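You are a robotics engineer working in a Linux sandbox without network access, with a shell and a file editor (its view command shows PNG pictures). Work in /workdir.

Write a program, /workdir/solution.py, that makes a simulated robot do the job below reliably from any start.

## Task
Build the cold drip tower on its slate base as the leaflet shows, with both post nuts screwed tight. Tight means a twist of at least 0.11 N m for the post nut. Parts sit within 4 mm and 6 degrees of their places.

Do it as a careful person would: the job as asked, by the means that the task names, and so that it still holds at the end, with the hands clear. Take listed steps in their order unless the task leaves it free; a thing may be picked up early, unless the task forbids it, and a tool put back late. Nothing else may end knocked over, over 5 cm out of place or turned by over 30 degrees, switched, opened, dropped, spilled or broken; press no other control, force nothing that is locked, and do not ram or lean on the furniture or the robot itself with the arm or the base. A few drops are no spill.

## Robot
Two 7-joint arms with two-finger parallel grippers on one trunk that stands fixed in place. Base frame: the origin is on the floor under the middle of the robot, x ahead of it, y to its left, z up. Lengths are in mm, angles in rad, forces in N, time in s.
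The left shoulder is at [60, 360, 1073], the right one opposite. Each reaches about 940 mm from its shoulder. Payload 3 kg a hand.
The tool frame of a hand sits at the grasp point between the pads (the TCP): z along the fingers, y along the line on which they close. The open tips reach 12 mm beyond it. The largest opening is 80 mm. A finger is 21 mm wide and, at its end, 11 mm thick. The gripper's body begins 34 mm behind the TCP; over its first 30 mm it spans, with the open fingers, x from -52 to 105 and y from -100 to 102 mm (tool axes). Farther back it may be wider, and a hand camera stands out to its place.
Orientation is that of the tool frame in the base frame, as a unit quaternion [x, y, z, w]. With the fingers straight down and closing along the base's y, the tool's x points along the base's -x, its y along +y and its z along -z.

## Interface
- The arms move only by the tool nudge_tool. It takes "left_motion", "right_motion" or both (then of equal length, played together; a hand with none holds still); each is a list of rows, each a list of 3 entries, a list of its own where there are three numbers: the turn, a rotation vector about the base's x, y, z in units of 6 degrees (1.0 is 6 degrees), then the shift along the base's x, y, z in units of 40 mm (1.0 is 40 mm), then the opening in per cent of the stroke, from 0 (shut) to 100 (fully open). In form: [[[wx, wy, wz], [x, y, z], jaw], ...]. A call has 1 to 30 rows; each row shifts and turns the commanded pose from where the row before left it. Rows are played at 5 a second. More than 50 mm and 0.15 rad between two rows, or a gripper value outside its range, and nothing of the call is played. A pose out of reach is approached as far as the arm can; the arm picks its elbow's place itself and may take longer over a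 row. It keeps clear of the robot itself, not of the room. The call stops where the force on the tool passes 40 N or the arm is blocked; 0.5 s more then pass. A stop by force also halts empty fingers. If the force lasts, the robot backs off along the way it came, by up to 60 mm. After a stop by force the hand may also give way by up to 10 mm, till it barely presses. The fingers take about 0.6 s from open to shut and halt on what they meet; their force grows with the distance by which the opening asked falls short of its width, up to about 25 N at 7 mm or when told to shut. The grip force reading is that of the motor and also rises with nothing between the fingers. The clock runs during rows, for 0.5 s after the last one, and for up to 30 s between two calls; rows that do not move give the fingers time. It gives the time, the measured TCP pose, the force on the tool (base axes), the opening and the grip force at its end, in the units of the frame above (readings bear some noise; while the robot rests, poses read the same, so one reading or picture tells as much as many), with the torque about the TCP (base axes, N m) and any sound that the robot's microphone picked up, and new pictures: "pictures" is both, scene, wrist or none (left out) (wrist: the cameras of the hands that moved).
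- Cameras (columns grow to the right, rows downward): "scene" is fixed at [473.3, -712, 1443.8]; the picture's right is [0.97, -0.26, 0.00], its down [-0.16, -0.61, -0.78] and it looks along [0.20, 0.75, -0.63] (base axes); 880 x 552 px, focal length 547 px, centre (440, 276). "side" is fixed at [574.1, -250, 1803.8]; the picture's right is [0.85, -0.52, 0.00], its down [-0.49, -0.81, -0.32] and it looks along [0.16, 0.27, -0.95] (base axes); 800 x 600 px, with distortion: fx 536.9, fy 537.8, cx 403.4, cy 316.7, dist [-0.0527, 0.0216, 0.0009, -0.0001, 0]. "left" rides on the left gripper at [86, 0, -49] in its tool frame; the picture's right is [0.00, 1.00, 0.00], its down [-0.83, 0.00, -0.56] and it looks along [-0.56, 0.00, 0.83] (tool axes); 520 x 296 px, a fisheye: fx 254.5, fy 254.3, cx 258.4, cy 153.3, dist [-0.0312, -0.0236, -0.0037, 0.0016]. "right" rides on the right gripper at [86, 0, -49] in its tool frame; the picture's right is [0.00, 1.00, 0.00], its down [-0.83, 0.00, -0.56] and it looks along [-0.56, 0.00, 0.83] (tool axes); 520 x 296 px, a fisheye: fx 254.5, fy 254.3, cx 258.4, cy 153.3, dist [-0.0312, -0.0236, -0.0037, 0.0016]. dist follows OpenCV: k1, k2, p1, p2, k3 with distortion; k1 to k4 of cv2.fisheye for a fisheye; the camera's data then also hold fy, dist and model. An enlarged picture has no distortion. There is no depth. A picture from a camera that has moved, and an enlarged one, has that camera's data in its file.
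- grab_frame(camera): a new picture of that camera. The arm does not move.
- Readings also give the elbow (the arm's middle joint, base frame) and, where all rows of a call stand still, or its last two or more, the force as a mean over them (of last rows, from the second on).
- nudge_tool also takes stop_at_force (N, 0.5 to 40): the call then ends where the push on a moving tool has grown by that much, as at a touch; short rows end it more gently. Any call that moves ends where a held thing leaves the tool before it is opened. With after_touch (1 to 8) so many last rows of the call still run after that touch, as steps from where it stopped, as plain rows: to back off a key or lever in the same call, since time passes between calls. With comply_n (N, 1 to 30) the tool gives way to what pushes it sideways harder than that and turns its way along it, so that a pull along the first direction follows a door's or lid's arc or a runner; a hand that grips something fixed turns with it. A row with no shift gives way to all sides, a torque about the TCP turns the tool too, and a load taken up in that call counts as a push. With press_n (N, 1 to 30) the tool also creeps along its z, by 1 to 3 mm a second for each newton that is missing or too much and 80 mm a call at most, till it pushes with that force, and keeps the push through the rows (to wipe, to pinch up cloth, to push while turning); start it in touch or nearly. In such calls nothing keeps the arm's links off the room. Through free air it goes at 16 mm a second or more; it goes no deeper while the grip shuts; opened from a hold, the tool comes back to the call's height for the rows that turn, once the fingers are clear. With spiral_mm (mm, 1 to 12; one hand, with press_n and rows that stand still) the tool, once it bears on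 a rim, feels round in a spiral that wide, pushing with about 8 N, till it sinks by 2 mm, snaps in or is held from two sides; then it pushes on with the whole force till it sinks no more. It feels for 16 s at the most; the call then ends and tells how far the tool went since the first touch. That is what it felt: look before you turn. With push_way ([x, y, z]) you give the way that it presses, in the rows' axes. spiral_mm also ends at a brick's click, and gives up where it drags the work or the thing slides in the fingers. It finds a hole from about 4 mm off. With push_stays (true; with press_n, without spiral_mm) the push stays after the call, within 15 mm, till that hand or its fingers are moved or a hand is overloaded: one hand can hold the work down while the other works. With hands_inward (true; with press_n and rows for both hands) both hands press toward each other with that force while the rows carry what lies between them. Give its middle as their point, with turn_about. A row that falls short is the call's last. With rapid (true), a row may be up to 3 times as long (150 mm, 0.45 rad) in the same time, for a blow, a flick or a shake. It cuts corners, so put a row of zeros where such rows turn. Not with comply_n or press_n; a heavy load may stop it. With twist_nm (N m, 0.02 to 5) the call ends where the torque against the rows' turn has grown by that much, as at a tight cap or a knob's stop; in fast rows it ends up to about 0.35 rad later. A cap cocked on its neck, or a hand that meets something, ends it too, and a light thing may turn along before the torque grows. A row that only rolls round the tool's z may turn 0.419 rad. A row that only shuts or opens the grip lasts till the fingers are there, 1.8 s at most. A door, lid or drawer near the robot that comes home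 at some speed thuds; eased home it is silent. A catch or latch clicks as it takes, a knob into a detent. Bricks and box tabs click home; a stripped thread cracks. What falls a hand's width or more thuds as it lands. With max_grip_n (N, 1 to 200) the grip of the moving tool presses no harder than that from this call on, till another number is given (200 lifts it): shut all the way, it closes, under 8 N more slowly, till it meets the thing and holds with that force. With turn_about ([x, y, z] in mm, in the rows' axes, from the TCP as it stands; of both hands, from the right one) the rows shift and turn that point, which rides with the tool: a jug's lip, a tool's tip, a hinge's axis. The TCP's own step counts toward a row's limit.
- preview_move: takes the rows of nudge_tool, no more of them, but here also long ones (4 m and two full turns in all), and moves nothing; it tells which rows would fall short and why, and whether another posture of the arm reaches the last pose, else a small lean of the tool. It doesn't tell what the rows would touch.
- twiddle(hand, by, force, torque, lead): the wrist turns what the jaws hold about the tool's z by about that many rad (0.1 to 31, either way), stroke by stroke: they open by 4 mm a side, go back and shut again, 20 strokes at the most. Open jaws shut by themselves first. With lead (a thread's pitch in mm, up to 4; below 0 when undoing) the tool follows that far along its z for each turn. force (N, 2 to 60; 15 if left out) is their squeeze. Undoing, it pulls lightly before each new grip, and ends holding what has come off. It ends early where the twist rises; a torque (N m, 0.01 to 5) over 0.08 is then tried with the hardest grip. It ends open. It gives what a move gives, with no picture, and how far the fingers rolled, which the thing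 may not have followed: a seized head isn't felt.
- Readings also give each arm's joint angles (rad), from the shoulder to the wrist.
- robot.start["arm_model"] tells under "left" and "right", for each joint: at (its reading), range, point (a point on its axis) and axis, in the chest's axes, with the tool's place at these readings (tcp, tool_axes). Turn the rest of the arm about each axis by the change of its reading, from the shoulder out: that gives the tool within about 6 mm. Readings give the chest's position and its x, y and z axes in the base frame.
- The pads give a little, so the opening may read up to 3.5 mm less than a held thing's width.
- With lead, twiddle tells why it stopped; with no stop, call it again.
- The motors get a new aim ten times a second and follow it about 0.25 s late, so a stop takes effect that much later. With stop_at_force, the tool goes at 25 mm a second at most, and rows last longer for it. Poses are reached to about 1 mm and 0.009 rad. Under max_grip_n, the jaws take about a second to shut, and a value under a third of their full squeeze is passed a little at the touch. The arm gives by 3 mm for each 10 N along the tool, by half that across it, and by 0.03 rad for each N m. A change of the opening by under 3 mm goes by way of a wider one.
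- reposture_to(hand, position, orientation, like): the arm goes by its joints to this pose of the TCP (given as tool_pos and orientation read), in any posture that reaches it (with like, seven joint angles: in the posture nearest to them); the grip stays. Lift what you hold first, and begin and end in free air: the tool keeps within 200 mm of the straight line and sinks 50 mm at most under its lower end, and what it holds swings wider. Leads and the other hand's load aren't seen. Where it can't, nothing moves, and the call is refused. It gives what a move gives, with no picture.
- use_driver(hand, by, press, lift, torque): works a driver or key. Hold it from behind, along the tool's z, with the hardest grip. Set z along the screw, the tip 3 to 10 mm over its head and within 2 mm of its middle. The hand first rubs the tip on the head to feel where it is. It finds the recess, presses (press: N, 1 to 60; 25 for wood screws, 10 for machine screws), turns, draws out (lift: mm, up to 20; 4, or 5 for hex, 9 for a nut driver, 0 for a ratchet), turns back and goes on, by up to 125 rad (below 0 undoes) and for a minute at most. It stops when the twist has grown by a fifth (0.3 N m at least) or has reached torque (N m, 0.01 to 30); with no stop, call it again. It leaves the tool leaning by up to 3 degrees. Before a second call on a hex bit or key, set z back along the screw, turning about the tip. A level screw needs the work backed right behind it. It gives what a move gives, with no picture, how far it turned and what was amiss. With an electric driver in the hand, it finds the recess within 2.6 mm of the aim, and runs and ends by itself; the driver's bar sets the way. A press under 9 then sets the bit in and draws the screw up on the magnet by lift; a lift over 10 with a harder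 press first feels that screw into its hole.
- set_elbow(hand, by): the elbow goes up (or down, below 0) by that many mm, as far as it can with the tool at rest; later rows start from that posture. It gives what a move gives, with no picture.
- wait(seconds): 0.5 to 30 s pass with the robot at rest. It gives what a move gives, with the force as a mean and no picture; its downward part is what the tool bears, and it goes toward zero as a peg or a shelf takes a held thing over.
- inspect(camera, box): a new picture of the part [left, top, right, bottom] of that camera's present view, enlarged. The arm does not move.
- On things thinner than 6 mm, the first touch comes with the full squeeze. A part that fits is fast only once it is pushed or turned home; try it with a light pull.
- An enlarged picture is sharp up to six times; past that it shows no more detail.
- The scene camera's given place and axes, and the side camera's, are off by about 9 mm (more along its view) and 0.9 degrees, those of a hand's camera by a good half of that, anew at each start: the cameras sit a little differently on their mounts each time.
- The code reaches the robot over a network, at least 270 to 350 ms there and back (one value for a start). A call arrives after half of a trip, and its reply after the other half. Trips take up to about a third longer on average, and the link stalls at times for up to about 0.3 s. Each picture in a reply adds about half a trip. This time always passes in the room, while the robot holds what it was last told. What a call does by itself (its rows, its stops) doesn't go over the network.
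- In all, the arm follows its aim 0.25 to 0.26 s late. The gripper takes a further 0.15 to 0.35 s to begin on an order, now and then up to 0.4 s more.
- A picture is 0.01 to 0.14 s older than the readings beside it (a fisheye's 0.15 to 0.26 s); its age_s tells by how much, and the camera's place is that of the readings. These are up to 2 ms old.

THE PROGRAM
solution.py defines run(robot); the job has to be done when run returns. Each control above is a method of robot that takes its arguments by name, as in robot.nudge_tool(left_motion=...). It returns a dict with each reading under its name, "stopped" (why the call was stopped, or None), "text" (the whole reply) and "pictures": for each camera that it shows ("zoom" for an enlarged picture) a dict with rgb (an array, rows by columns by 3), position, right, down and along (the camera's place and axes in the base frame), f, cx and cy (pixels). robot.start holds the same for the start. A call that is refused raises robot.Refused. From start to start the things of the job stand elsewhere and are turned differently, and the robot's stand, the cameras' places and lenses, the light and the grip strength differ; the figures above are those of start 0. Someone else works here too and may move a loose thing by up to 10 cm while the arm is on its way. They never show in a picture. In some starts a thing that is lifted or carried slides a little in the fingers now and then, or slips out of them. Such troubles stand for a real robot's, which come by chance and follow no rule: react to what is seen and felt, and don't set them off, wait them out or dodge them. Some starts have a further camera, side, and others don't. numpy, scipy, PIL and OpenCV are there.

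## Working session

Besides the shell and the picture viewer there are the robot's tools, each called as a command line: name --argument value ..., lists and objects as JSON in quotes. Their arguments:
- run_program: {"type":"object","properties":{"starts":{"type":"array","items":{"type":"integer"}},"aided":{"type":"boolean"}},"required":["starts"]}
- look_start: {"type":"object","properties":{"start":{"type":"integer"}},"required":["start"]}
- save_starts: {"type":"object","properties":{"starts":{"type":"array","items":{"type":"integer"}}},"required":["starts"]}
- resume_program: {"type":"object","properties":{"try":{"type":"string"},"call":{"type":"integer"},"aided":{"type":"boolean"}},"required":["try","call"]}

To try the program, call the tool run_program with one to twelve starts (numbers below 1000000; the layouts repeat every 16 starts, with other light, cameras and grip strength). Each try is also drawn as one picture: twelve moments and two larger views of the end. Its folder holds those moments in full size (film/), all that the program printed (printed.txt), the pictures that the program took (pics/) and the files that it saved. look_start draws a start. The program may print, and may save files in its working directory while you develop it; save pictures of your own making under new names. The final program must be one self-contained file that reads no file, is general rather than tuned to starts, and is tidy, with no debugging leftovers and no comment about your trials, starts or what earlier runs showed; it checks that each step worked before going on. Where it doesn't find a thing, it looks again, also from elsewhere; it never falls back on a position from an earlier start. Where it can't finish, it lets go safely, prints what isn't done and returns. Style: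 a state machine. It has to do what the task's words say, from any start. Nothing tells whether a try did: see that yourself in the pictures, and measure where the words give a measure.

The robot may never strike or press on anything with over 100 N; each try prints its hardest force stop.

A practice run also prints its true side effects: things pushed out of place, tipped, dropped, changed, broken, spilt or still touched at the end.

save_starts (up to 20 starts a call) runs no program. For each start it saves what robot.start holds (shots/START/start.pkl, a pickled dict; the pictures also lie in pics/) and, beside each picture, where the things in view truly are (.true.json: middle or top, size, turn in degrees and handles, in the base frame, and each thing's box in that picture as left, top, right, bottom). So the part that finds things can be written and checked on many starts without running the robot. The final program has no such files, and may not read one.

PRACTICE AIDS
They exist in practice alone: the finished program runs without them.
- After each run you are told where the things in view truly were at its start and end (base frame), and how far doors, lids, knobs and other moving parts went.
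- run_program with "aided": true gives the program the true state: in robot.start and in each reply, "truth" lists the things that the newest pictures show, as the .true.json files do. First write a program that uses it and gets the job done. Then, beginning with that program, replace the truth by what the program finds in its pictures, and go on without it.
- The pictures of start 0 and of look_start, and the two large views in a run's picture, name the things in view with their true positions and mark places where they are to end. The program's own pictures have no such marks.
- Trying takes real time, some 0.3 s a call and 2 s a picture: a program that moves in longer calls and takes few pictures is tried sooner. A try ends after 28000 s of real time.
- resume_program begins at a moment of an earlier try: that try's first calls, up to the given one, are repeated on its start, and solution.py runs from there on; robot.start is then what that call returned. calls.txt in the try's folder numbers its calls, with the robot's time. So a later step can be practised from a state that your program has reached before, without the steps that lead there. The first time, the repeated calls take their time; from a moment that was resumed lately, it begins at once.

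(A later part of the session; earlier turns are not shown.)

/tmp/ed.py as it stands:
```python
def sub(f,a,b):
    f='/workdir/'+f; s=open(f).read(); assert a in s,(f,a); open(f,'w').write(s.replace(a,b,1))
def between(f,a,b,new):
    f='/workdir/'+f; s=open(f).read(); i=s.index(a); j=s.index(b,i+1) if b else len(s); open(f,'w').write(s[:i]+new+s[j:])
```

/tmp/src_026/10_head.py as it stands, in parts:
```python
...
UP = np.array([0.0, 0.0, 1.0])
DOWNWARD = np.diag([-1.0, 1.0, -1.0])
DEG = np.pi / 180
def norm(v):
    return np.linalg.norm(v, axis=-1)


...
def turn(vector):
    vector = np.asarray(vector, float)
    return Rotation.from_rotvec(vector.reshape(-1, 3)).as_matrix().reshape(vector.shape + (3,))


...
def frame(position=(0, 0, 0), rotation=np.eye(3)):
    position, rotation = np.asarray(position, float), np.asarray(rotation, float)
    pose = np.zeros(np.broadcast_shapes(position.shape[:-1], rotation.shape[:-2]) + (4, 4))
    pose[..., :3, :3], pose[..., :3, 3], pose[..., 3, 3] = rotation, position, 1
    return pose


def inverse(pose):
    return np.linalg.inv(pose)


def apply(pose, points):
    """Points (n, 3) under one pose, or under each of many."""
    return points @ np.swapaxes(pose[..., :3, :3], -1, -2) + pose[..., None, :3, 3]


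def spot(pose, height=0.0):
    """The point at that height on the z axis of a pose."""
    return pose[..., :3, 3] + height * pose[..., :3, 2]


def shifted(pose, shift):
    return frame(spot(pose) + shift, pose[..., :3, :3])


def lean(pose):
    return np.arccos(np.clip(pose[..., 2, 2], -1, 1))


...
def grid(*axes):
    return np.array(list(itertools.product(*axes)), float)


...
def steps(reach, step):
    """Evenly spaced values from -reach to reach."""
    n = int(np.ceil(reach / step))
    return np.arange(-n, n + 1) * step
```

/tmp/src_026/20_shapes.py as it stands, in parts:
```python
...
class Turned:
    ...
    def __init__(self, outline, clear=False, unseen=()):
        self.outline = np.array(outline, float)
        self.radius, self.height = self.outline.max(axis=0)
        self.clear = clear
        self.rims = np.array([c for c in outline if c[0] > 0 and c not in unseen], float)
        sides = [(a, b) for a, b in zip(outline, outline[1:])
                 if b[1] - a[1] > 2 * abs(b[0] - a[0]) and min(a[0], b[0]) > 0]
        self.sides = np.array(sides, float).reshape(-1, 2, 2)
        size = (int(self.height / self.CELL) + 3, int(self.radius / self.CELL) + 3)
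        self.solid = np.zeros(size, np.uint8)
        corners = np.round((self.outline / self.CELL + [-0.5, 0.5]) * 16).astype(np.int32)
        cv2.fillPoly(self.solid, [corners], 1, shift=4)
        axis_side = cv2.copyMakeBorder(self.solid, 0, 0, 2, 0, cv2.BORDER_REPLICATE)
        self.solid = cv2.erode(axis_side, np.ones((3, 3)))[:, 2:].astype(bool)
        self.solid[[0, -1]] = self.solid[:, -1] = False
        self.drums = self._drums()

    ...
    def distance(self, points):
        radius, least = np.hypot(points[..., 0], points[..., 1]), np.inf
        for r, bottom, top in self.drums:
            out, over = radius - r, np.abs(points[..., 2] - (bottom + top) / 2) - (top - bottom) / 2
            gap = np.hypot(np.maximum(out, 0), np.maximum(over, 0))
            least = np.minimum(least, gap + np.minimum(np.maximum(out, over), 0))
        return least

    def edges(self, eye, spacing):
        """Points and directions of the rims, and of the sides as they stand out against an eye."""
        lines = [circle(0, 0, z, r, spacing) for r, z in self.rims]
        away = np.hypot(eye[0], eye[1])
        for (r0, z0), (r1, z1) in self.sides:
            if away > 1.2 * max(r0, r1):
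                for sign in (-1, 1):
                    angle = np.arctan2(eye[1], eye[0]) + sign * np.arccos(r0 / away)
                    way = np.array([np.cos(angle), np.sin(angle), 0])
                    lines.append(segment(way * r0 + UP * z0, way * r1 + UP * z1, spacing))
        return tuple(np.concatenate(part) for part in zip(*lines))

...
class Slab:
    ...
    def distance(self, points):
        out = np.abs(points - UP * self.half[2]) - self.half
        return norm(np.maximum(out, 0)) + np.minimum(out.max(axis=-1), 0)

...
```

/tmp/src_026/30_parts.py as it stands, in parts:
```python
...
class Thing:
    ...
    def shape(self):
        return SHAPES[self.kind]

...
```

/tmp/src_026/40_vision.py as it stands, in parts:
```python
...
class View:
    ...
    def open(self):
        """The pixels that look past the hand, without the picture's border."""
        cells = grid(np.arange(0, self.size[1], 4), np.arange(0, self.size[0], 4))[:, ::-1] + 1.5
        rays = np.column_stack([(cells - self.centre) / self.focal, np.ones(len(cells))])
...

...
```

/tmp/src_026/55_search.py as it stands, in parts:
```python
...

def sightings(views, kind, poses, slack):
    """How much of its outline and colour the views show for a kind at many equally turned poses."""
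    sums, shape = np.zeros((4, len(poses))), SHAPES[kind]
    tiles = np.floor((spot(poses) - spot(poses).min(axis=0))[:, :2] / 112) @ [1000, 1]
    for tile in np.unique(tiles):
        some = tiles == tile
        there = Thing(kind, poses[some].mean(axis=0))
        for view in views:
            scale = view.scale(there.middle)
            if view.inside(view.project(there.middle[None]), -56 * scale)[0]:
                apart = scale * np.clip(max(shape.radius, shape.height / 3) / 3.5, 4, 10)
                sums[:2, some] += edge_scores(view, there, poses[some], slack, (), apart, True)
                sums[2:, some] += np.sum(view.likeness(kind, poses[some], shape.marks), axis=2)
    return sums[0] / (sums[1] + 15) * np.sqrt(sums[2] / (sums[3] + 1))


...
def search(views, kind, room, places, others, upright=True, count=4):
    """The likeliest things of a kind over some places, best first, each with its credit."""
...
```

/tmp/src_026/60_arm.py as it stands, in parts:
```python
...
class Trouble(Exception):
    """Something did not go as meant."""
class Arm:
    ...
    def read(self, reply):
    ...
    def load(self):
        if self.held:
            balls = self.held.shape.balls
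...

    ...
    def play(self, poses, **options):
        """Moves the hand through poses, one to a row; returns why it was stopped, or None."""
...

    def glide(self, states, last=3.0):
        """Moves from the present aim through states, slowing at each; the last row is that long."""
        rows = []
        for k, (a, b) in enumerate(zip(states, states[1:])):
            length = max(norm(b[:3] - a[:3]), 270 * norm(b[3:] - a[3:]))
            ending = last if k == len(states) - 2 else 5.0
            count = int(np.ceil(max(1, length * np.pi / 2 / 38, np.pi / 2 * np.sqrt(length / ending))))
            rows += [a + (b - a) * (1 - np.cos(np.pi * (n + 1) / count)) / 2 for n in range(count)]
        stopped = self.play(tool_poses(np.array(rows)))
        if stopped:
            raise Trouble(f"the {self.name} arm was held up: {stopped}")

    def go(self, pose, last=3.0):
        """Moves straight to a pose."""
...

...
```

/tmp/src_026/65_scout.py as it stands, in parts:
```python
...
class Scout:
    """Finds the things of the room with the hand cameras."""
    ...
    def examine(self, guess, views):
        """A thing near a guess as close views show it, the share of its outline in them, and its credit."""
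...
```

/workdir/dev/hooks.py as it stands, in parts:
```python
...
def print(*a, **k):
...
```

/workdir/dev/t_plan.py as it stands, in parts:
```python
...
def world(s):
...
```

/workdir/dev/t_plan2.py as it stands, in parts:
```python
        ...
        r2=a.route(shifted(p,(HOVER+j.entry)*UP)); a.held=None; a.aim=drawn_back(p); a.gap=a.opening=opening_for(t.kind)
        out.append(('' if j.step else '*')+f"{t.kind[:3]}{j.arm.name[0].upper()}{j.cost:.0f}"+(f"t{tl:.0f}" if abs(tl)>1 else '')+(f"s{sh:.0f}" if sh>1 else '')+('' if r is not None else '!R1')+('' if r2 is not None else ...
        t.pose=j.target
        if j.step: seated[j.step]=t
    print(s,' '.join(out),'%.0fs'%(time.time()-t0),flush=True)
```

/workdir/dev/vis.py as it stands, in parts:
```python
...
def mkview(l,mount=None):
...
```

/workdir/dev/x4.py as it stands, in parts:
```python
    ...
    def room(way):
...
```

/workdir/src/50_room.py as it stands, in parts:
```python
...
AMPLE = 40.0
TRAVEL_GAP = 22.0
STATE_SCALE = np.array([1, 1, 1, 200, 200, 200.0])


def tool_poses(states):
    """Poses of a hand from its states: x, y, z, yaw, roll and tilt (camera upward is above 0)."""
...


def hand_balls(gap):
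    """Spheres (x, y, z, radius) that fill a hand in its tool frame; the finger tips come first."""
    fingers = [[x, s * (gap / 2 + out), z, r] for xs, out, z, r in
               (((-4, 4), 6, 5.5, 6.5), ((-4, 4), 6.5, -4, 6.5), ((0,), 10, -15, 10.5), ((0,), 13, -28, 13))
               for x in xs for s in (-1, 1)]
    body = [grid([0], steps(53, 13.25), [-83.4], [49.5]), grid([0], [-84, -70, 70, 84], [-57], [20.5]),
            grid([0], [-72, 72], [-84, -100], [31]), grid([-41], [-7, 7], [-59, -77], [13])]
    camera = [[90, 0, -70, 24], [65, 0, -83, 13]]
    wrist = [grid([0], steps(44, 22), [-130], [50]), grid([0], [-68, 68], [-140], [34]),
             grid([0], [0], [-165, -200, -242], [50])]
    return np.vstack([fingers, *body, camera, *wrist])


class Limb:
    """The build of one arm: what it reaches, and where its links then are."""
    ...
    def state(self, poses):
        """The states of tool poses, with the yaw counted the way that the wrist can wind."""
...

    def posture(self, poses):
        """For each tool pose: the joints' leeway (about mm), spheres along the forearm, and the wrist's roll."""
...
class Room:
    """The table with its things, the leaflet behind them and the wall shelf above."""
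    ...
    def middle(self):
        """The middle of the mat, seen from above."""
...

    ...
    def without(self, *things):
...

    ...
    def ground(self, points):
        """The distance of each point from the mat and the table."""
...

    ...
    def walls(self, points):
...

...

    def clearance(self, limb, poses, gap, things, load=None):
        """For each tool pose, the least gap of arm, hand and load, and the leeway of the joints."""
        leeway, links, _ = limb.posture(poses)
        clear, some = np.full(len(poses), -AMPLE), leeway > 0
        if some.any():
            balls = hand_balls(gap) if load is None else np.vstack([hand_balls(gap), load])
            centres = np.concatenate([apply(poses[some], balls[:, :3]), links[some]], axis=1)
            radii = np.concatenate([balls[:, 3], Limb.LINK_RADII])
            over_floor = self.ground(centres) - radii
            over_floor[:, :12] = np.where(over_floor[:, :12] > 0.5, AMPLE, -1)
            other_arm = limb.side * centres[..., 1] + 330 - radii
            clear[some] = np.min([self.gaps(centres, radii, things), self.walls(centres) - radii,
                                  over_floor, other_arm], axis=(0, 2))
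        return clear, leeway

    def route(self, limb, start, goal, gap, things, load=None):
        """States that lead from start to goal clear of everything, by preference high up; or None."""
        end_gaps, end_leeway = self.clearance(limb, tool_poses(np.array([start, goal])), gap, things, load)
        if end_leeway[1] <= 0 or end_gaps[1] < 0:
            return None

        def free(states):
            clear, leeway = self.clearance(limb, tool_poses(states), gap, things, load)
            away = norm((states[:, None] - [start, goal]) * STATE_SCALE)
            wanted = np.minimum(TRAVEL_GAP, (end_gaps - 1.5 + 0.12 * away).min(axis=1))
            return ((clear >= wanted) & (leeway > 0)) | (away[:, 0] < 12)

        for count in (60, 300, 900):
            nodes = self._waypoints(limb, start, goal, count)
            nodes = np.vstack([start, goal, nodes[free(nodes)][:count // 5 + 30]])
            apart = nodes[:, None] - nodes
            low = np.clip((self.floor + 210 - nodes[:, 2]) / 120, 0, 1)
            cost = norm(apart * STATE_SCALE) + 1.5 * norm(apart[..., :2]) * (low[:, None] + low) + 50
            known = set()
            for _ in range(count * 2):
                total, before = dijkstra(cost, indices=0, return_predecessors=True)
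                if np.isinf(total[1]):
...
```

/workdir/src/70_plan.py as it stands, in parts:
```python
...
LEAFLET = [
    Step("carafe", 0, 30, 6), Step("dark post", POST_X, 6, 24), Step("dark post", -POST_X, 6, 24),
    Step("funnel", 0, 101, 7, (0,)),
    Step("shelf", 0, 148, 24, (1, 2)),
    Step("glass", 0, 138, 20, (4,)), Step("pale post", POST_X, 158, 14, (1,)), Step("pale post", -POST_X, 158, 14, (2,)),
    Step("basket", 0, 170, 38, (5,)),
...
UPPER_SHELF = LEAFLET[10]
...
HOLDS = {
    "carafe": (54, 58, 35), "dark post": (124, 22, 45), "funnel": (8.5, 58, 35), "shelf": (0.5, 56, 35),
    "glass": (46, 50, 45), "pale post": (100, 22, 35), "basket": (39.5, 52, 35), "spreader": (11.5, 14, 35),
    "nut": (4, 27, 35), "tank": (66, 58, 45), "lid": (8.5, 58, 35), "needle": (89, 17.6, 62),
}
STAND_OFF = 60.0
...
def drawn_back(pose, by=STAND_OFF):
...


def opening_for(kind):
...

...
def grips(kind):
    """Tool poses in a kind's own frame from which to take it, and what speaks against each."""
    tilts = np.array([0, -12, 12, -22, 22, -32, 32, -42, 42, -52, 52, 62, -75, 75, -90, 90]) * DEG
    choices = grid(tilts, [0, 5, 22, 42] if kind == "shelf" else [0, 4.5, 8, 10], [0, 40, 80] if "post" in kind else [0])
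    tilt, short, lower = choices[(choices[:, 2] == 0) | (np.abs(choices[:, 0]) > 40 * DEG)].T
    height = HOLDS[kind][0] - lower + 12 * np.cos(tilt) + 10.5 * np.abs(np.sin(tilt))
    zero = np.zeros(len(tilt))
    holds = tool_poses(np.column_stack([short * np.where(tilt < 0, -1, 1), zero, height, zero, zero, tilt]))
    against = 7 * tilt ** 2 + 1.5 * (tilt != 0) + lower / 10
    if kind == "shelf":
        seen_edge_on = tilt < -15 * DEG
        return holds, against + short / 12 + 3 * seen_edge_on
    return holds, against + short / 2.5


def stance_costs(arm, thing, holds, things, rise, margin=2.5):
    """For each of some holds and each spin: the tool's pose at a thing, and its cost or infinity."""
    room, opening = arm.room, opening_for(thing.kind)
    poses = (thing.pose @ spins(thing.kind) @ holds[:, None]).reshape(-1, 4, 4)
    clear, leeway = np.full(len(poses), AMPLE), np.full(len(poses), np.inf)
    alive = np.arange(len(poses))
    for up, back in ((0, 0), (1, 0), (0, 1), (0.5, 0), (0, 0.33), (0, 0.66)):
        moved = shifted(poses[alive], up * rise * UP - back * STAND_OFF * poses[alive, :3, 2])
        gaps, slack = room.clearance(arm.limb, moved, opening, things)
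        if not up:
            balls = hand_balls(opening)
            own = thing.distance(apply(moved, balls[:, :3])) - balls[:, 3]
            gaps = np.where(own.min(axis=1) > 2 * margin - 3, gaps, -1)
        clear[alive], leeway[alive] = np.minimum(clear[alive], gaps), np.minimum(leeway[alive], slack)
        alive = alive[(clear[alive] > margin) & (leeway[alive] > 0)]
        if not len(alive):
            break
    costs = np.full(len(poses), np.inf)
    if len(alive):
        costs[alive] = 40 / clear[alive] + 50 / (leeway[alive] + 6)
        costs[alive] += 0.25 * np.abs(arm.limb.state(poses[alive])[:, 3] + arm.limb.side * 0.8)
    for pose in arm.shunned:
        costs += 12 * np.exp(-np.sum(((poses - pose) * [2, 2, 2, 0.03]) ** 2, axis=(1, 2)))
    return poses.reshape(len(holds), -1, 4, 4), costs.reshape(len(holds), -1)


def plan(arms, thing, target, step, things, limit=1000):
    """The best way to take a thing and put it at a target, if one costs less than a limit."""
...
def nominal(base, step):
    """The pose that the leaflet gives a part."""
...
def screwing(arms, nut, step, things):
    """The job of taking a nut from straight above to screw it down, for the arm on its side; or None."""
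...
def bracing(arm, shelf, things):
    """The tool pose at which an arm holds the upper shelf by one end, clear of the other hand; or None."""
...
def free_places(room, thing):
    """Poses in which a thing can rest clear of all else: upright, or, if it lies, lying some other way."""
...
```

```bash
cd /workdir; python3 - <<'E'
exec(open('/tmp/ed.py').read())
between('src/50_room.py',"    def clearance(self, limb","    def route(",'''    def margins(self, limb, poses, gap, things, load=None):
        """For each tool pose: the least gap of the fingers, that of all else on the arm, and the joints' leeway."""
        leeway, links, _ = limb.posture(poses)
        fingers, body, some = np.full(len(poses), -AMPLE), np.full(len(poses), -AMPLE), leeway > 0
        if some.any():
            balls = hand_balls(gap) if load is None else np.vstack([hand_balls(gap), load])
            centres = np.concatenate([apply(poses[some], balls[:, :3]), links[some]], axis=1)
            radii = np.concatenate([balls[:, 3], Limb.LINK_RADII])
            over_floor = self.ground(centres) - radii
            over_floor[:, :FINGER_BALLS] = np.where(over_floor[:, :FINGER_BALLS] > 0.5, AMPLE, -1)
            other_arm = limb.side * centres[..., 1] + 340 - radii
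            gaps = np.min([self.gaps(centres, radii, things), self.walls(centres) - radii, over_floor, other_arm], axis=0)
            fingers[some], body[some] = gaps[:, :FINGER_BALLS].min(axis=1), gaps[:, FINGER_BALLS:].min(axis=1)
        return fingers, body, leeway

    def clearance(self, limb, poses, gap, things, load=None):
        """For each tool pose, the least gap of arm, hand and load, and the leeway of the joints."""
        fingers, body, leeway = self.margins(limb, poses, gap, things, load)
        return np.minimum(fingers, body), leeway

''')
sub('src/50_room.py',"TRAVEL_GAP = 22.0\n","TRAVEL_GAP = 22.0\nFINGER_BALLS = 12\n")
sub('src/50_room.py',"the finger tips come first","the fingers come first")
between('src/70_plan.py',"    clear, leeway = np.full(len(poses), AMPLE)","    for pose in arm.shunned",'''    least, alive = np.full((3, len(poses)), np.inf), np.arange(len(poses))
    for up, back in ((0, 0), (1, 0), (0, 1), (0.5, 0), (0, 0.33), (0, 0.66)):
        moved = shifted(poses[alive], up * rise * UP - back * STAND_OFF * poses[alive, :3, 2])
        least[:, alive] = np.minimum(least[:, alive], room.margins(arm.limb, moved, opening, things))
        able = least[:2, alive].min(axis=0) > margin
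        if not up:
            balls = hand_balls(opening)
            able &= (thing.distance(apply(moved, balls[:, :3])) - balls[:, 3]).min(axis=1) > 2 * margin - 3
        alive = alive[able]
        if not len(alive):
            break
    costs = np.full(len(poses), np.inf)
    if len(alive):
        fingers, body, leeway = least[:, alive]
        costs[alive] = 24 / fingers + 56 / body + 50 / (leeway + 6) - 1
        costs[alive] += 0.25 * np.abs(arm.limb.state(poses[alive])[:, 3] + arm.limb.side * 0.8)
''')
sub('dev/t_plan2.py',"+('' if r is not None","+'[%.0f,%.0f]'%(cl(j.pick),cl(p))+('' if r is not None")
sub('dev/t_plan2.py',"        out.append(('' if j.step","        cl=lambda q:room.margins(a.limb,np.array([drawn_back(q,b) for b in (0,20,40,60)]),opening_for(t.kind),room.without(t))[1].min()\n        out.append(('' if j.step")
sub('dev/t_plan2.py',"        if j.step: seated[j.step]=t\n","""        if j.step: seated[j.step]=t
        if j.step and t.kind=='nut':
            for b in arms: b.aim=b.tool=b.rest
            sj=screwing(arms,t,j.step,room.things)
            if not sj: out.append('NOSCREW'); continue
            sj.arm.aim=sj.arm.tool=drawn_back(sj.pick,6); h=sj.arm.other; bp=bracing(h,seated[UPPER_SHELF],room.things); h.gap=h.opening=80
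            out.append('NOBRACE' if bp is None else 'br%.0f%s'%(lean(bp)/DEG-180,'' if h.route(drawn_back(bp),sj.arm.sweep) is not None else '!R3'))
            for b in arms: b.aim=b.tool=b.rest
""")
E
(python3 dev/t_plan2.py 0 1 2 3 4 5 6 7 > /tmp/pa.txt 2>&1 & python3 dev/t_plan2.py 8 9 10 11 12 13 14 15 > /tmp/pb.txt 2>&1; wait); cat /tmp/pa.txt /tmp/pb.txt | sed 's/\[40,40\]//g'
```

```text
0 carL3 darL5[22,40] darR5[22,40] funL7[39,19] sheL10t-12s5[27,26] glaL4 palL3 palR3 basL8[40,11] sprR21t42s10[31,11] *sheR27t52s42[7,15] sheR8t-12s5[35,26] nutR9t-22[26,40] br-55 nutL13t-22s8[26,40] br-65 tanR8t-32[28,38] lidR7t-22[39,40] neeR10t-22 33s
1 carL4 darL5[22,40] darR5[22,40] funL7[40,19] sheL9t12[28,31] glaL4[36,40] palL3 palR3 *basL7t-22 basL8[40,11] sprR20t42s10[37,11] sheR41t52s42[7,3] nutL8t22 br-45 nutR7t-12[34,40] br-65 tanR8t-32[29,40] lidL8t-12[19,40] neeL10t-22 43s
2 *glaR15t42[25,35] carL3 darL5[22,40] darR5[22,40] funL8[40,19] sheL12t-12s22[33,29] glaR5[21,40] palL3 palR3 basL8[39,11] sprR21t52s5[24,12] sheR16t22s42[20,19] nutL5 br-55 nutR12[11,40] br-65 tanR4[28,40] lidR7[27,40] neeR10t-22 38s
3 carL4 darL5[22,40] darR5[22,40] funL8[40,19] sheR11t-12s5[26,26] glaL5[21,40] palL3 palR3 basL8[40,11] sprR22t-12[40,4] sheL16t22s42[23,19] nutL5 br-55 nutL6[32,40] br-65 tanR6t-22 lidL7[19,40] neeR10t-22 34s
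4 carL3 darL5[22,40] darR5[22,40] funL8[40,19] sheL10t-12s5[27,26] glaL6[16,40] palL3 palR3 basL9[40,11] sprR22t-12[36,4] sheR16t22s42[26,19] nutL7[16,40] br-55 nutR5[35,40] br-65 tanR5[29,40] lidL8t-12[25,40] neeR10t-22 31s
5 carL3 darL5[22,40] darR5[22,40] funL10[23,19] sheR13[7,36] glaL11t-22[16,40] palL3 palR3 basL9[40,11] sprR21t52s4[26,12] sheL17t22s42[30,19] nutL6 br-55 nutR6[38,40] br-65 tanR6t-22[37,40] lidR12[8,40] neeR10t-22 36s
6 carL4 darL5t-12 darR5[22,40] funR7[40,18] sheR19t12s42[15,23] glaL9[12,40] palL3 palR3 basL9[40,11] sprR22t52s5[25,12] sheL19t32s42[37,14] nutL9t-22[24,40] br-55 nutR10t-22[25,40] br-65 tanR8t-32[26,40] lidR8[26,40] neeR10t-22 39s
7 *basL10t32[40,39] *nutR13t22[12,28] carL6[15,40] darL5[22,40] darR5[22,40] funL7[40,19] sheR11t-12s5[26,26] glaL5[21,40] palL3 palR3 basL8[40,11] sprR24t42s10[18,11] sheL16t22s42[23,19] nutL11t-42[19,40] br-55 nutR5 br-65 tanL5[20,40] lidR8t-22[32,40] neeR10t-22 38s
8 *sheR18t32s42[29,32] carR4 darL5t-12 darR5[22,40] funL15[7,19] sheR8t12[34,31] glaL6t-12[34,40] palL4 palR3 basL13[40,11] sprR23t-12[32,4] sheR6t-12[40,23] nutL10t-22[25,40] br-55 nutR8t-22[26,40] br-65 tanR8t-22[38,40] lidR9t-22[29,40] neeR10t-22 32s
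9 carL4 darL5[22,40] darR5[22,40] funL18t-12[11,9] sheR15s22[9,35] glaL5[21,40] palL3 palR3 basL10[24,11] sprR21t52s4[26,12] sheL17t22s42[30,19] nutL6[33,40] br-55 nutR10t-12[22,40] br-65 tanR8t-32[24,40] lidR7t-12[38,40] neeR10t-22 44s
10 *nutR7[28,21] carL4 darL5[22,40] darR5[22,40] funL8[27,19] sheR15s22[9,35] glaL6t-12[28,40] palL3 palR3 basL11[40,11] sprR22t52s4[26,12] sheL17t22s42[30,19] nutR15t42[17,40] br-55 nutR6[39,40] br-65 tanR8t-32[24,40] lidR7t-12 neeR10t-22 39s
11 carL4 darL5t-12 darR5[22,40] funL8[23,19] sheR9t12[30,31] glaL15t-32s4[16,40] palL3 palR3 basR8[40,11] sprL21t42s10[30,11] sheL19t32s42[37,14] nutL5[35,40] br-55 nutL9t-22[26,40] br-65 tanR3 lidR10t32[27,40] neeR10t-22 42s
12 carL4[24,40] darL5[22,40] darR5[22,40] funL7[40,19] sheL9t12[28,31] glaL8t-12[37,40] palL3 palR3 basL9[40,11] sprR21t42s10[31,11] sheR17t22s42[33,19] nutL7t-12[28,40] br-45 nutR9t-22[26,40] br-65 tanL5[21,40] lidL5 neeL10t-22 33s
13 *nutL10t12[23,22] carL3 darL5[22,40] darR5[22,40] funL7[40,19] sheR9t12[27,31] glaL9t-22[29,40] palL3 palR3 basR9[40,11] sprR22t-12[30,4] sheL18t32[24,9] nutL5 br-55 nutL18t42[14,40] br-65 tanR4 lidR15t42[14,34] neeR10t-22 50s
14 *glaL21t42s8[37,20] carL4 darL5[22,40] darR5[22,40] funR7[40,18] sheL10t-12s5[27,26] glaR6[18,40] palL3 palR3 basL9[38,11] sprR24t42s8[14,10] sheR17t32s22[28,11] nutR13t-22[17,40] br-55 nutL9t-22[26,40] br-65 tanR5[28,40] lidR8t-22[33,40] neeR10t-22 39s
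15 *lidL14t-22s8[17,39] carL3 darL5[22,40] darR5[22,40] funR6[40,18] sheR10t12[20,31] glaL5[21,40] palL3 palR3 *basL7t-22 basL8[40,11] sprR25t42s10[16,11] sheL17t22s42[30,19] nutL8s4 br-55 nutR7t-22[31,40] br-65 tanR6t-22[39,40] lidL7t-12 neeR10t-22 42s
```

```bash
cd /workdir; cat > dev/t_spr.py <<'E'
exec(open('/workdir/dev/t_plan.py').read().split("if __name__")[0])
room,arms,loose=world(3); things=[room.base]+[Thing(st.kind,nominal(room.base,st)) for st in LEAFLET[:9]]
t=Thing('spreader',nominal(room.base,LEAFLET[9])); op=34
for arm in arms:
  for tilt in (-22,-16,-12,-6,0,6,12,22):
    a=tilt*DEG; h=11.5+12*np.cos(a)+10.5*abs(np.sin(a)); H=tool_poses(np.array([[0,0,h,0,0,a]]))[0]
    P=t.pose@frame(np.zeros(3),turn(np.outer(np.arange(0,360,2)*DEG,UP)))@H
    M=[shifted(P,up*33*UP-back*60*P[:,:3,2]) for up,back in((0,0),(1,0),(.5,0),(0,.33),(0,.66),(0,1))]
    R=np.array([room.margins(arm.limb,m,op,things) for m in M]); b=R[:,1].min(axis=0); k=b.argmax(); m=M[R[:,1,k].argmin()][k]
    B=hand_balls(op); C=apply(m,B[:,:3]); d=np.min([o.distance(C)-B[:,3] for o in things],axis=0); d[:12]=99; o=np.argsort(d)[:2]
    print(arm.name,tilt,round(b[k],1),'yaw',round(arm.limb.state(P[k])[3]/DEG),'n>3:',(b>3).sum(),[(B[i].round().tolist(),round(d[i],1)) for i in o],R[:,1,k].argmin())
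E
python3 dev/t_spr.py | sed 's/np.float64//g'; grep -h "^release spreader" runs/02[256]*/trace.txt | sed 's/.*tool=//' | tr '\n' ' '
```

```text
left -22 -7.7 yaw -94 n>3: 0 [([0.0, 0.0, -83.0, 50.0], (-7.7)), ([0.0, -13.0, -83.0, 50.0], (-7.3))] 0
left -16 -0.4 yaw -100 n>3: 0 [([0.0, -13.0, -83.0, 50.0], (-0.4)), ([90.0, 0.0, -70.0, 24.0], (0.7))] 0
left -12 3.9 yaw -74 n>3: 2 [([0.0, 26.0, -83.0, 50.0], (3.9)), ([0.0, 13.0, -83.0, 50.0], (4.0))] 0
left -6 9.5 yaw -68 n>3: 27 [([0.0, 26.0, -83.0, 50.0], (9.5)), ([0.0, 40.0, -83.0, 50.0], (10.6))] 0
left 0 14.7 yaw -62 n>3: 43 [([0.0, -40.0, -83.0, 50.0], (14.7)), ([0.0, 40.0, -83.0, 50.0], (14.7))] 0
left 6 8.7 yaw -66 n>3: 21 [([0.0, -26.0, -83.0, 50.0], (8.7)), ([90.0, 0.0, -70.0, 24.0], (9.0))] 0
left 12 3.0 yaw -72 n>3: 0 [([0.0, -26.0, -83.0, 50.0], (3.0)), ([-41.0, -7.0, -59.0, 13.0], (3.2))] 0
left 22 -8.3 yaw -90 n>3: 0 [([-41.0, 7.0, -59.0, 13.0], (-8.3)), ([-41.0, -7.0, -59.0, 13.0], (-8.3))] 0
right -22 -7.7 yaw 94 n>3: 0 [([0.0, 0.0, -83.0, 50.0], (-7.7)), ([0.0, 13.0, -83.0, 50.0], (-7.3))] 0
right -16 -0.4 yaw 100 n>3: 0 [([0.0, 13.0, -83.0, 50.0], (-0.4)), ([90.0, 0.0, -70.0, 24.0], (0.7))] 0
right -12 3.9 yaw 74 n>3: 2 [([0.0, -26.0, -83.0, 50.0], (3.9)), ([0.0, -13.0, -83.0, 50.0], (4.0))] 0
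right -6 9.5 yaw -68 n>3: 27 [([0.0, 26.0, -83.0, 50.0], (9.5)), ([0.0, 40.0, -83.0, 50.0], (10.6))] 0
right 0 14.7 yaw 118 n>3: 43 [([0.0, -40.0, -83.0, 50.0], (14.7)), ([0.0, 40.0, -83.0, 50.0], (14.7))] 0
right 6 8.7 yaw 114 n>3: 21 [([0.0, -26.0, -83.0, 50.0], (8.7)), ([90.0, 0.0, -70.0, 24.0], (9.0))] 0
right 12 3.0 yaw -72 n>3: 0 [([0.0, -26.0, -83.0, 50.0], (3.0)), ([-41.0, -7.0, -59.0, 13.0], (3.2))] 0
right 22 -8.3 yaw -90 n>3: 0 [([-41.0, 7.0, -59.0, 13.0], (-8.3)), ([-41.0, -7.0, -59.0, 13.0], (-8.3))] 0
[ 50.5  -0.2 -12.1] [ 50.1  -0.3 -12.3] [ 50.   -0.2 -12.2] [ 49.7   0.2 -12.1] [ 50.5  -0.4 -12.2] [ 50.1   0.  -11.9] [ 49.8  -0.  -12. ] [ 66.   -0.1 -21.8] [132.1  -0.   11.7] [ 50.1   0.4 -12. ] [-54.   -0.2 -12.5] [ 49.6   0.6 -12.4] [ 74.   -0.  -22.1] [ 50.5   0.1 -11.9] [ 50.1  -0.  -11.8] [ 49.7   0.  -12.3] [ 74.   -0.3 -22.2] [ 49.7  -0.2 -12.1] [ 50.1  -0.5 -11.8] [ 49.9  -0.1 -11.6] [ 66.1  -0.3 -22.1] [ 50.4   0.  -12.1] [ 50.2   0.6 -12.2] [ 49.8  -0.1 -11.9] [ 50.1  -0.2 -12.2] [ 50.3  -0.6 -12.1] [ 50.1   0.3 -11.9] 
```

```bash
cd /workdir; python3 - <<'E'
exec(open('/tmp/ed.py').read())
between('src/50_room.py',"    def margins(self, limb","    def route(",'''    def margins(self, limb, poses, gap, things, load=None):
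        """For each tool pose: the least of the well known gaps, which are those of the fingers and
        those to the table; the least of all other gaps; and the leeway of the joints."""
        leeway, links, _ = limb.posture(poses)
        fine, rough, some = np.full(len(poses), -AMPLE), np.full(len(poses), -AMPLE), leeway > 0
        if some.any():
            balls = hand_balls(gap) if load is None else np.vstack([hand_balls(gap), load])
            centres = np.concatenate([apply(poses[some], balls[:, :3]), links[some]], axis=1)
            radii = np.concatenate([balls[:, 3], Limb.LINK_RADII])
            over_floor = self.ground(centres) - radii
            over_floor[:, :FINGER_BALLS] = np.where(over_floor[:, :FINGER_BALLS] > 0.5, AMPLE, -1)
            other_arm = limb.side * centres[..., 1] + 340 - radii
            gaps = np.min([self.gaps(centres, radii, things), self.walls(centres) - radii, other_arm], axis=0)
            fine[some] = np.minimum(gaps[:, :FINGER_BALLS].min(axis=1), over_floor.min(axis=1))
            rough[some] = gaps[:, FINGER_BALLS:].min(axis=1)
        return fine, rough, leeway

    def clearance(self, limb, poses, gap, things, load=None):
        """For each tool pose, the least gap of arm, hand and load, and the leeway of the joints."""
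        fine, rough, leeway = self.margins(limb, poses, gap, things, load)
        return np.minimum(fine, rough), leeway

''')
sub('src/70_plan.py',"        fingers, body, leeway = least[:, alive]\n        costs[alive] = 24 / fingers + 56 / body","        fine, rough, leeway = least[:, alive]\n        costs[alive] = 24 / fine + 56 / rough")
sub('src/70_plan.py','"spreader": (11.5, 14, 35)','"spreader": (12.1, 14, 35)')
sub('src/70_plan.py',"return holds, against + short / 2.5","return holds, against + short / 2.5 + (2.5 * short / HOLDS[kind][1]) ** 3")
sub('src/70_plan.py',"[0, -12, 12, -22","[0, -6, 6, -12, 12, -22")
E
(python3 dev/t_plan2.py 0 1 2 3 4 5 6 7 > /tmp/pa.txt 2>&1 & python3 dev/t_plan2.py 8 9 10 11 12 13 14 15 > /tmp/pb.txt 2>&1; wait); cat /tmp/pa.txt /tmp/pb.txt | sed 's/\[40,40\]//g; s/dar[LR]5\[22,40\] //g; s/pal[LR]3 //g; s/br-[456]5 //g'
```

```text
0 carL3 funL7[39,19] sheL10t-12s5[27,26] glaL4 basL8[40,11] sprR12[23,15] *sheR26t52s42[7,40] sheR7t-6[33,29] nutL13t22s8[31,40] nutR9t-22[27,40] tanR8t-32[28,38] lidR7t-22 neeR10t-22 18s
1 carL4 funL7[40,19] sheL9t12[28,31] glaL4[36,40] *basL7t-22 basL8[40,11] sprR11[39,15] sheR41t52s42[7,3] nutL8t22 nutR7t-12[34,40] tanR8t-32[29,40] lidL8t-12[19,40] neeL10t-22 32s
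2 *glaR15t42[25,35] carL3 funL8[40,19] sheL12t-12s22[33,29] glaR5[21,40] basL8[39,11] sprR12[22,15] sheR16t22s42[20,19] nutL5 nutR12[11,40] tanR4[28,40] lidR7[27,40] neeR10t-22 23s
3 carL4 funL8[40,19] sheR11t-12s5[26,26] glaL5[21,40] basL8[40,11] sprR11[30,15] sheL16t22s42[23,19] nutL5 nutL6[32,40] tanR6t-22 lidL7[19,40] neeR10t-22 18s
4 carL3 funL8[40,19] sheL10t-12s5[27,26] glaL6[16,40] basL9[40,11] sprR12[23,15] sheR16t22s42[26,19] nutL7[16,40] nutR5[35,40] tanR5[29,40] lidL8t-12[25,40] neeR10t-22 20s
5 carL3 funL10[23,19] sheR13[7,36] glaL11t-22[16,40] basL9[40,11] sprR11[39,15] sheL17t22s42[30,19] nutL6 nutR6[38,40] tanR6t-22[37,40] lidR12[8,40] neeR10t-22 22s
6 carL4 darL5t-12 funR7[40,18] sheR19t12s42[15,23] glaL9[12,40] basL9[40,11] sprR15[18,15] sheL19t32s42[37,14] nutL9t-22[25,40] nutR10t-22[25,40] tanR8t-32[26,40] lidR8[26,40] neeR10t-22 23s
7 *basL10t32[40,39] carL6[15,40] funL7[40,19] sheR11t-12s5[26,26] glaL5[21,40] basL8[40,11] *sprR10t-22[25,39] sprR13[18,15] sheL16t22s42[23,19] nutL11t-42 nutR15t-6[6,40] tanL5[20,40] lidR8t-22[32,40] neeR10t-22 36s
8 *sheR18t32s42[29,33] carR4 darL5t-12 funL15[7,19] sheR8t12[34,31] glaL6t-12[34,40] palL4 basL13[40,11] sprR13[20,15] sheR6t-6[40,29] nutL10t-22[25,40] nutR8t-22[26,40] tanR8t-22[38,40] lidR9t-22[29,40] neeR10t-22 21s
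9 carL4 funL17t-6s4[9,13] sheR15s22[9,35] glaL5[21,40] basL10[24,11] sprR10[40,15] sheL17t22s42[30,19] nutL6[33,40] nutR10t-12[22,40] tanR8t-32[24,40] lidR7t-12[38,40] neeR10t-22 22s
10 *nutL9t6[25,33] carL4 funL8[27,19] sheR15s22[9,35] glaL6t-12[28,40] basL11[40,11] *sprR7t-22[35,38] sprR13[16,15] sheL17t22s42[30,19] nutL5 nutR15t-32[15,40] tanR8t-32[24,40] lidR7t-12 neeR10t-22 37s
11 carL4 darL5t-12 funL8[23,19] sheR9t12[30,31] glaL15t-32s4[16,40] basR8[40,11] sprR11[27,15] sheL19t32s42[37,14] nutL5[35,40] nutL9t-22[35,40] tanR3 lidR10t32[27,40] neeR10t-22 19s
12 carL4[24,40] funL7[40,19] sheL9t12[28,31] glaL8t-12[37,40] basL9[40,11] sprR14[12,15] sheR17t22s42[33,19] nutL7t-12[28,40] nutR9t-22[28,40] tanL5[21,40] lidL5 neeL10t-22 21s
13 *nutL10t12[23,22] carL3 funL7[40,19] sheR9t12[27,31] glaL9t-22[29,40] basR9[40,11] sprR13[17,15] sheL17t-32s5[20,17] nutL5 nutL18t42[14,40] tanR4 lidR15t42[14,34] neeR10t-22 36s
14 *glaL21t42s8[37,20] carL4 funR7[40,18] sheL10t-12s5[27,26] glaR6[18,40] basL9[38,11] *sprR9t-22[35,40] sprR11[40,15] sheR17t-32s5[20,17] nutR13t-22[17,40] nutL9t-22[27,40] tanR5[28,40] lidR8t-22[33,40] neeR10t-22 35s
15 carL3 funR6[40,18] sheR10t12[20,31] glaL5[21,40] *basL7t22 basL9[40,11] *sprR10t-22[21,40] sprL10[40,15] sheL17t22s42[30,19] nutL7t22 nutR8t-22[31,40] tanR6t-22[39,40] lidR20t6s8[8,40]!R2 neeR10t-22 59s
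```

```bash
cd /workdir; python3 - <<'E'
exec(open('/tmp/ed.py').read())
between('src/50_room.py',"        def free(states):","            nodes = self._waypoints",'''        def free(states):
            clear, leeway = self.clearance(limb, tool_poses(states), gap, things, load)
            away = norm((states[:, None] - [start, goal]) * STATE_SCALE)
            wanted = np.minimum(travel_gap, (end_gaps - 1.5 + 0.0055 * travel_gap * away).min(axis=1))
            return ((clear >= wanted) & (leeway > 0)) | (away[:, 0] < 12)

        for count, travel_gap in ((60, TRAVEL_GAP), (300, TRAVEL_GAP), (300, TRAVEL_GAP / 2), (900, TRAVEL_GAP / 3)):
''')
between('src/60_arm.py',"    def glide(self","        if stopped:\n            raise Trouble(f\"the {self.name} arm was held",'''    def glide(self, states, last=3.0):
        """Moves from the present aim through states, slowing at each and near things; the last row is that long."""
        rows = [states[0]]
        for k, (a, b) in enumerate(zip(states, states[1:])):
            length, ending = stride(a, b), last if k == len(states) - 2 else 5.0
            count = int(np.ceil(max(1, length * np.pi / 2 / 38, np.pi / 2 * np.sqrt(length / ending))))
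            rows += [a + (b - a) * (1 - np.cos(np.pi * (n + 1) / count)) / 2 for n in range(count)]
        longest = np.maximum(1.9 * self.clearance(tool_poses(np.array(rows)))[0], 10)
        rows = [np.linspace(a, b, int(stride(a, b) / most) + 2)[1:]
                for a, b, most in zip(rows, rows[1:], np.minimum(longest[1:], longest[:-1]))]
        stopped = self.play(tool_poses(np.vstack(rows)))
''')
sub('src/50_room.py',"def hand_balls(gap):",'''def stride(a, b):
    """The length of the way between two states, a turn counted by how far the hand's edges go."""
    return max(norm(b[:3] - a[:3]), 270 * norm(b[3:] - a[3:]))


def hand_balls(gap):''')
E
python3 dev/t_plan2.py 15 | sed 's/\[40,40\]//g; s/dar[LR]5\[22,40\] //g; s/pal[LR]3 //g; s/br-[456]5 //g' & cat > /tmp/t1.py <<'E'
exec(open('/workdir/dev/t_plan.py').read().split("if __name__")[0])
room,arms,loose=world(1); seated={}
for t in loose:
    if t.kind=='shelf': room.things.append(Thing('shelf rest',shifted(t.pose,-10*UP)))
for a in arms: a.aim=a.tool=a.rest
for st in LEAFLET[:10]:
    t=min((t for t in loose if t.kind==st.kind and t not in seated.values()),key=lambda t:-t.middle[1]); t.pose=nominal(room.base,st); seated[st]=t
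t=[t for t in loose if t.kind=='shelf' and t not in seated.values()][0]; print(t.middle,[(o.kind,o.middle[:2]) for o in loose if o not in seated.values()])
for p in free_places(room,t):
    j=plan(arms,t,p,None,room.things); l=plan(arms,Thing('shelf',p),nominal(room.base,LEAFLET[10]),LEAFLET[10],room.without(t))
    print(spot(p),j and j.cost,l and l.cost)
j=plan(arms,t,nominal(room.base,LEAFLET[10]),LEAFLET[10],room.things); g=inverse(t.pose)@j.pick; print(j.cost)
P,C=stance_costs(j.arm,Thing('shelf',j.target),g[None],room.without(t),50); p=P[0,C.argmin()]
B=hand_balls(76); lee,links,_=j.arm.limb.posture(p[None]); C=np.vstack([apply(p,B[:,:3]),links[0]]); R=np.concatenate([B[:,3],Limb.LINK_RADII])
for o in room.without(t):
    d=o.distance(C)-R
    if d.min()<15: print(o.kind,d.min(),d.argmin(),B[min(d.argmin(),len(B)-1)])
print(spot(p),j.arm.limb.state(p)[3:]/DEG,(j.arm.limb.side*C[:,1]+340-R).min(),lee)
E
python3 /tmp/t1.py; wait
```

```text
[825. -65. 763.] [('shelf', array([825., -65.])), ('tank', array([ 710., -105.])), ('lid', array([ 542., -208.])), ('needle', array([ 605., -181.])), ('nut', array([716., 286.])), ('nut', array([ 619., -264.]))]
[636. 340. 748.] None 5.90925843070868
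[656. 400. 748.] None 5.956697607936733
[596. 400. 748.] None 6.325706792655546
[576. 320. 748.] None 6.460550446556398
40.940985692463244
pale post 3.2748774487802876 16 [  0.    0.  -83.4  49.5]
[ 665.     18.   1040.16] [-90.   0.  52.] 297.75121997316126 [133.85]
15 carL3 funR6[40,18] sheR10t12[20,31] glaL5[21,40] *basL7t22 basL9[40,11] *sprR10t-22[21,40] sprL10[40,15] sheL17t22s42[30,19] nutL7t22 nutR8t-22[31,40] tanR6t-22[39,40] lidR20t6s8[8,40] neeR10t-22 52s
```

```bash
cd /workdir; python3 - <<'E'
exec(open('/tmp/ed.py').read())
sub('src/70_plan.py','[0, 5, 22, 42] if kind','[0, 5, 22, 42, 54] if kind')
sub('src/70_plan.py',"against + short / 12 + 3 * seen_edge_on","against + short / 12 + 3 * seen_edge_on + 4 * (short > 50)")
E
python3 dev/t_plan2.py 0 1 6 8 | sed 's/\[40,40\]//g; s/dar[LR]5\[22,40\] //g; s/pal[LR]3 //g; s/br-[456]5 //g' &
timeout 500 python3 dev/t_lie.py 2,5,9 tank,glass,dark,needle 2; wait
```

```text
2 dark post [925. 251.] lean 109 dir 342 STUCK 9s
2 dark post [729. 335.] lean 71 dir 152 L7t32 1s
2 glass [ 911. -145.] lean 90 dir 271 STUCK 10s
2 glass [ 924. -143.] lean 90 dir 284 STUCK 10s
2 tank [548. -45.] lean 90 dir 94 R12t-42 1s
2 tank [540. -53.] lean 90 dir 101 R9t-32 0s
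2 needle [ 689. -291.] lean 90 dir 353 R29t75 6s
2 needle [ 535. -300.] lean 90 dir 195 R28t62 8s
5 dark post [933. 312.] lean 90 dir 14 STUCK 9s
5 dark post [893. 195.] lean 71 dir 307 R5t0 2s
5 glass [905. 335.] lean 55 dir 94 L10t-32 0s
5 glass [949. 326.] lean 90 dir 53 STUCK 12s
5 tank [ 757. -312.] lean 90 dir 283 R12t-32 1s
5 tank [ 763. -310.] lean 90 dir 289 R17t52 1s
5 needle [ 655. -341.] lean 90 dir 310 R22t-52 6s
5 needle [ 595. -216.] lean 90 dir 99 STUCK 16s
9 dark post [914. 216.] lean 109 dir 322 STUCK 17s
0 carL3 funL7[39,19] sheL10t-12s5[27,26] glaL4 basL8[40,11] sprR12[23,15] sheR27t42s54[11,14] nutL13t22s8[31,40] nutR9t-22[27,40] tanR8t-32[28,38] lidR7t-22 neeR10t-22 21s
1 carL4 funL7[40,19] sheL9t12[28,31] glaL4[36,40] *basL7t-22 basL8[40,11] sprR11[39,15] sheR27t42s54[11,14] nutL8t22 nutR7t-12[34,40] tanR8t-32[29,40] lidL8t-12[19,40] neeL10t-22 36s
6 carL4 darL5t-12 funR7[40,18] sheR19t12s42[15,23] glaL9[12,40] basL9[40,11] sprR15[18,15] sheL19t32s42[37,14] nutL9t-22[25,40] nutR10t-22[25,40] tanR8t-32[26,40] lidR8[26,40] neeR10t-22 35s
8 *sheR18t32s42[29,33] carR4 darL5t-12 funL15[7,19] sheR8t12[34,31] glaL6t-12[34,40] palL4 basL13[40,11] sprR13[20,15] sheR6t-6[40,29] nutL10t-22[25,40] nutR8t-22[26,40] tanR8t-22[38,40] lidR9t-22[29,40] neeR10t-22 24s
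9 dark post [938. 303.] lean 90 dir 9 STUCK 11s
9 glass [775. 152.] lean 55 dir 23 L14t42 0s
9 glass [757.  73.] lean 55 dir 312 R24t32 8s
9 tank [ 716. -282.] lean 90 dir 275 R11t-42 0s
9 tank [ 638. -185.] lean 90 dir 164 L14t-42 0s
9 needle [ 650. -352.] lean 90 dir 302 R19t-42 3s
9 needle [ 555. -225.] lean 86 dir 131 R15t-32 0s
```

```bash
cd /workdir; python3 - <<'E'
exec(open('/tmp/ed.py').read())
sub('src/20_shapes.py',"if b[1] - a[1] > 2 * abs(b[0] - a[0]) and min(a[0], b[0]) > 0]","if b[1] - a[1] > min(2 * abs(b[0] - a[0]), 9) and min(a[0], b[0]) > 0]")
sub('src/20_shapes.py','''            if away > 1.2 * max(r0, r1):
                for sign in (-1, 1):
                    angle = np.arctan2(eye[1], eye[0]) + sign * np.arccos(r0 / away)
''','''            at_eye = r0 + (r1 - r0) * (eye[2] - z0) / (z1 - z0)
            if away > 1.2 * abs(at_eye):
                for sign in (-1, 1):
                    angle = np.arctan2(eye[1], eye[0]) + sign * np.arccos(at_eye / away)
''')
sub('src/55_search.py',"def sightings(",'''def end_for_end(thing):
    """A lying thing the other way round, with its longest part in the same place."""
    _, bottom, top = max(thing.shape.drums, key=lambda drum: drum[2] - drum[1])
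    return Thing(thing.kind, thing.pose @ frame((bottom + top) * UP, DOWNWARD))


def sightings(''')
E
cat > /tmp/t2.py <<'E'
exec(open('/workdir/dev/vis.py').read())
def T(run,idx,kind,mid,lean_,dirs=None):
    L=pickle.load(open(f'/workdir/runs/{run}/log.pkl','rb')); V=[mkview(L[i]) for i in idx]
    room=Room(); room.things=[Thing(k,p) for k,p in L[idx[0]]['things']]; room.base=room.things[0]
    room.things=[t for t in room.things if not(t.kind==kind and norm(t.middle[:2]-mid)<70)]
    sc=Scout([],room); t0=time.time()
    F=search(V,kind,room,np.array(mid)+grid(steps(9,3),steps(9,3)),room.things,False,8)
    t,c=F[0]; a=sc.examine(t,V); b=sc.examine(end_for_end(t),V)
    print(run,kind,'truth',[(x['centre'],x['tilt']) for x in L[idx[0]]['truth'] if kind in x['name'] and 'lid' not in x['name'] and norm(np.array(x['centre'][:2])-mid)<60],'%.0fs'%(time.time()-t0))
    for x in (a,b): print('   ',x[0].middle,x[0].pose[:3,2],'share %.2f credit %.2f'%x[1:])
T('026_start53',[145,146],'tank',[630,-327.],90)
T('026_start53',[145,146],'tank',[644,-320.],90)
T('026_start41',[137,138],'needle',[592,-220.],90)
T('026_start41',[169,170],'needle',[592,-220.],90)
T('026_start56',[98,99],'pale post',[735,-382.],90)
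T('026_start53',[115,116],'nut',[689,256.],90)
T('026_start49',[46,47],'dark post',[811,376.],90)
E
python3 /tmp/t2.py; grep -n "examine nut" runs/026_start53/trace.txt | head
```

```text
026_start53 tank truth [([644.0, -320.0, 777.0], 90)] 9s
    [ 627.27 -331.93  777.01] [0.81 0.59 0.  ] share 0.60 credit 0.54
    [ 643.31 -320.24  777.23] [-0.81 -0.59 -0.  ] share 0.74 credit 0.68
026_start53 tank truth [([644.0, -320.0, 777.0], 90)] 10s
    [ 643.31 -320.24  777.23] [-0.81 -0.59 -0.  ] share 0.74 credit 0.66
    [ 627.27 -331.94  777.01] [0.81 0.59 0.  ] share 0.59 credit 0.54
026_start41 needle truth [([591.0, -219.0, 754.0], 85)] 7s
    [ 591.69 -221.87  760.68] [-0.23  0.97  0.  ] share 0.54 credit 0.37
    [ 594.36 -234.01  759.95] [ 0.23 -0.97  0.01] share 0.60 credit 0.31
026_start41 needle truth [([591.0, -219.0, 754.0], 85)] 8s
    [ 591.97 -220.2   754.02] [-0.21  0.97  0.08] share 0.80 credit 0.52
    [ 596.27 -232.36  749.15] [ 0.21 -0.98 -0.08] share 0.73 credit 0.32
026_start56 pale post truth [([735.0, -382.0, 759.0], 90)] 6s
    [ 732.48 -384.02  769.93] [-0.55  0.8  -0.24] share 0.57 credit 0.53
    [ 745.64 -403.38  775.83] [ 0.55 -0.8   0.25] share 0.49 credit 0.47
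026_start53 nut truth [([689.0, 256.0, 761.0], 84)] 3s
    [689.11 256.21 760.75] [ 0.99 -0.09  0.07] share 0.76 credit 0.73
    [690.31 255.91 760.86] [-0.99  0.08 -0.06] share 0.70 credit 0.67
026_start49 dark post truth [([812.0, 374.0, 844.0], 13)] 9s
    [815.64 377.95 827.09] [-0.21 -0.24  0.95] share 0.47 credit 0.37
    [815.7  377.93 826.44] [ 0.21  0.24 -0.95] share 0.46 credit 0.36
363:    examine nut [608.3 267.5 758.3] v114 -> [610.5 269.5 756.5] 9 0.08 0.03
366:    examine nut [688.9 255.8 758.2] v118 -> [689.3 257.2 758.9] 9 0.37 0.35
368:    examine nut [501.  277.6 750.1] v120 -> [494.4 277.4 746. ] 3 0.2 0.1
371:    examine nut [690.1 255.7 758.7] v122 -> [689.6 256.4 761.4] 25 0.4 0.38
```

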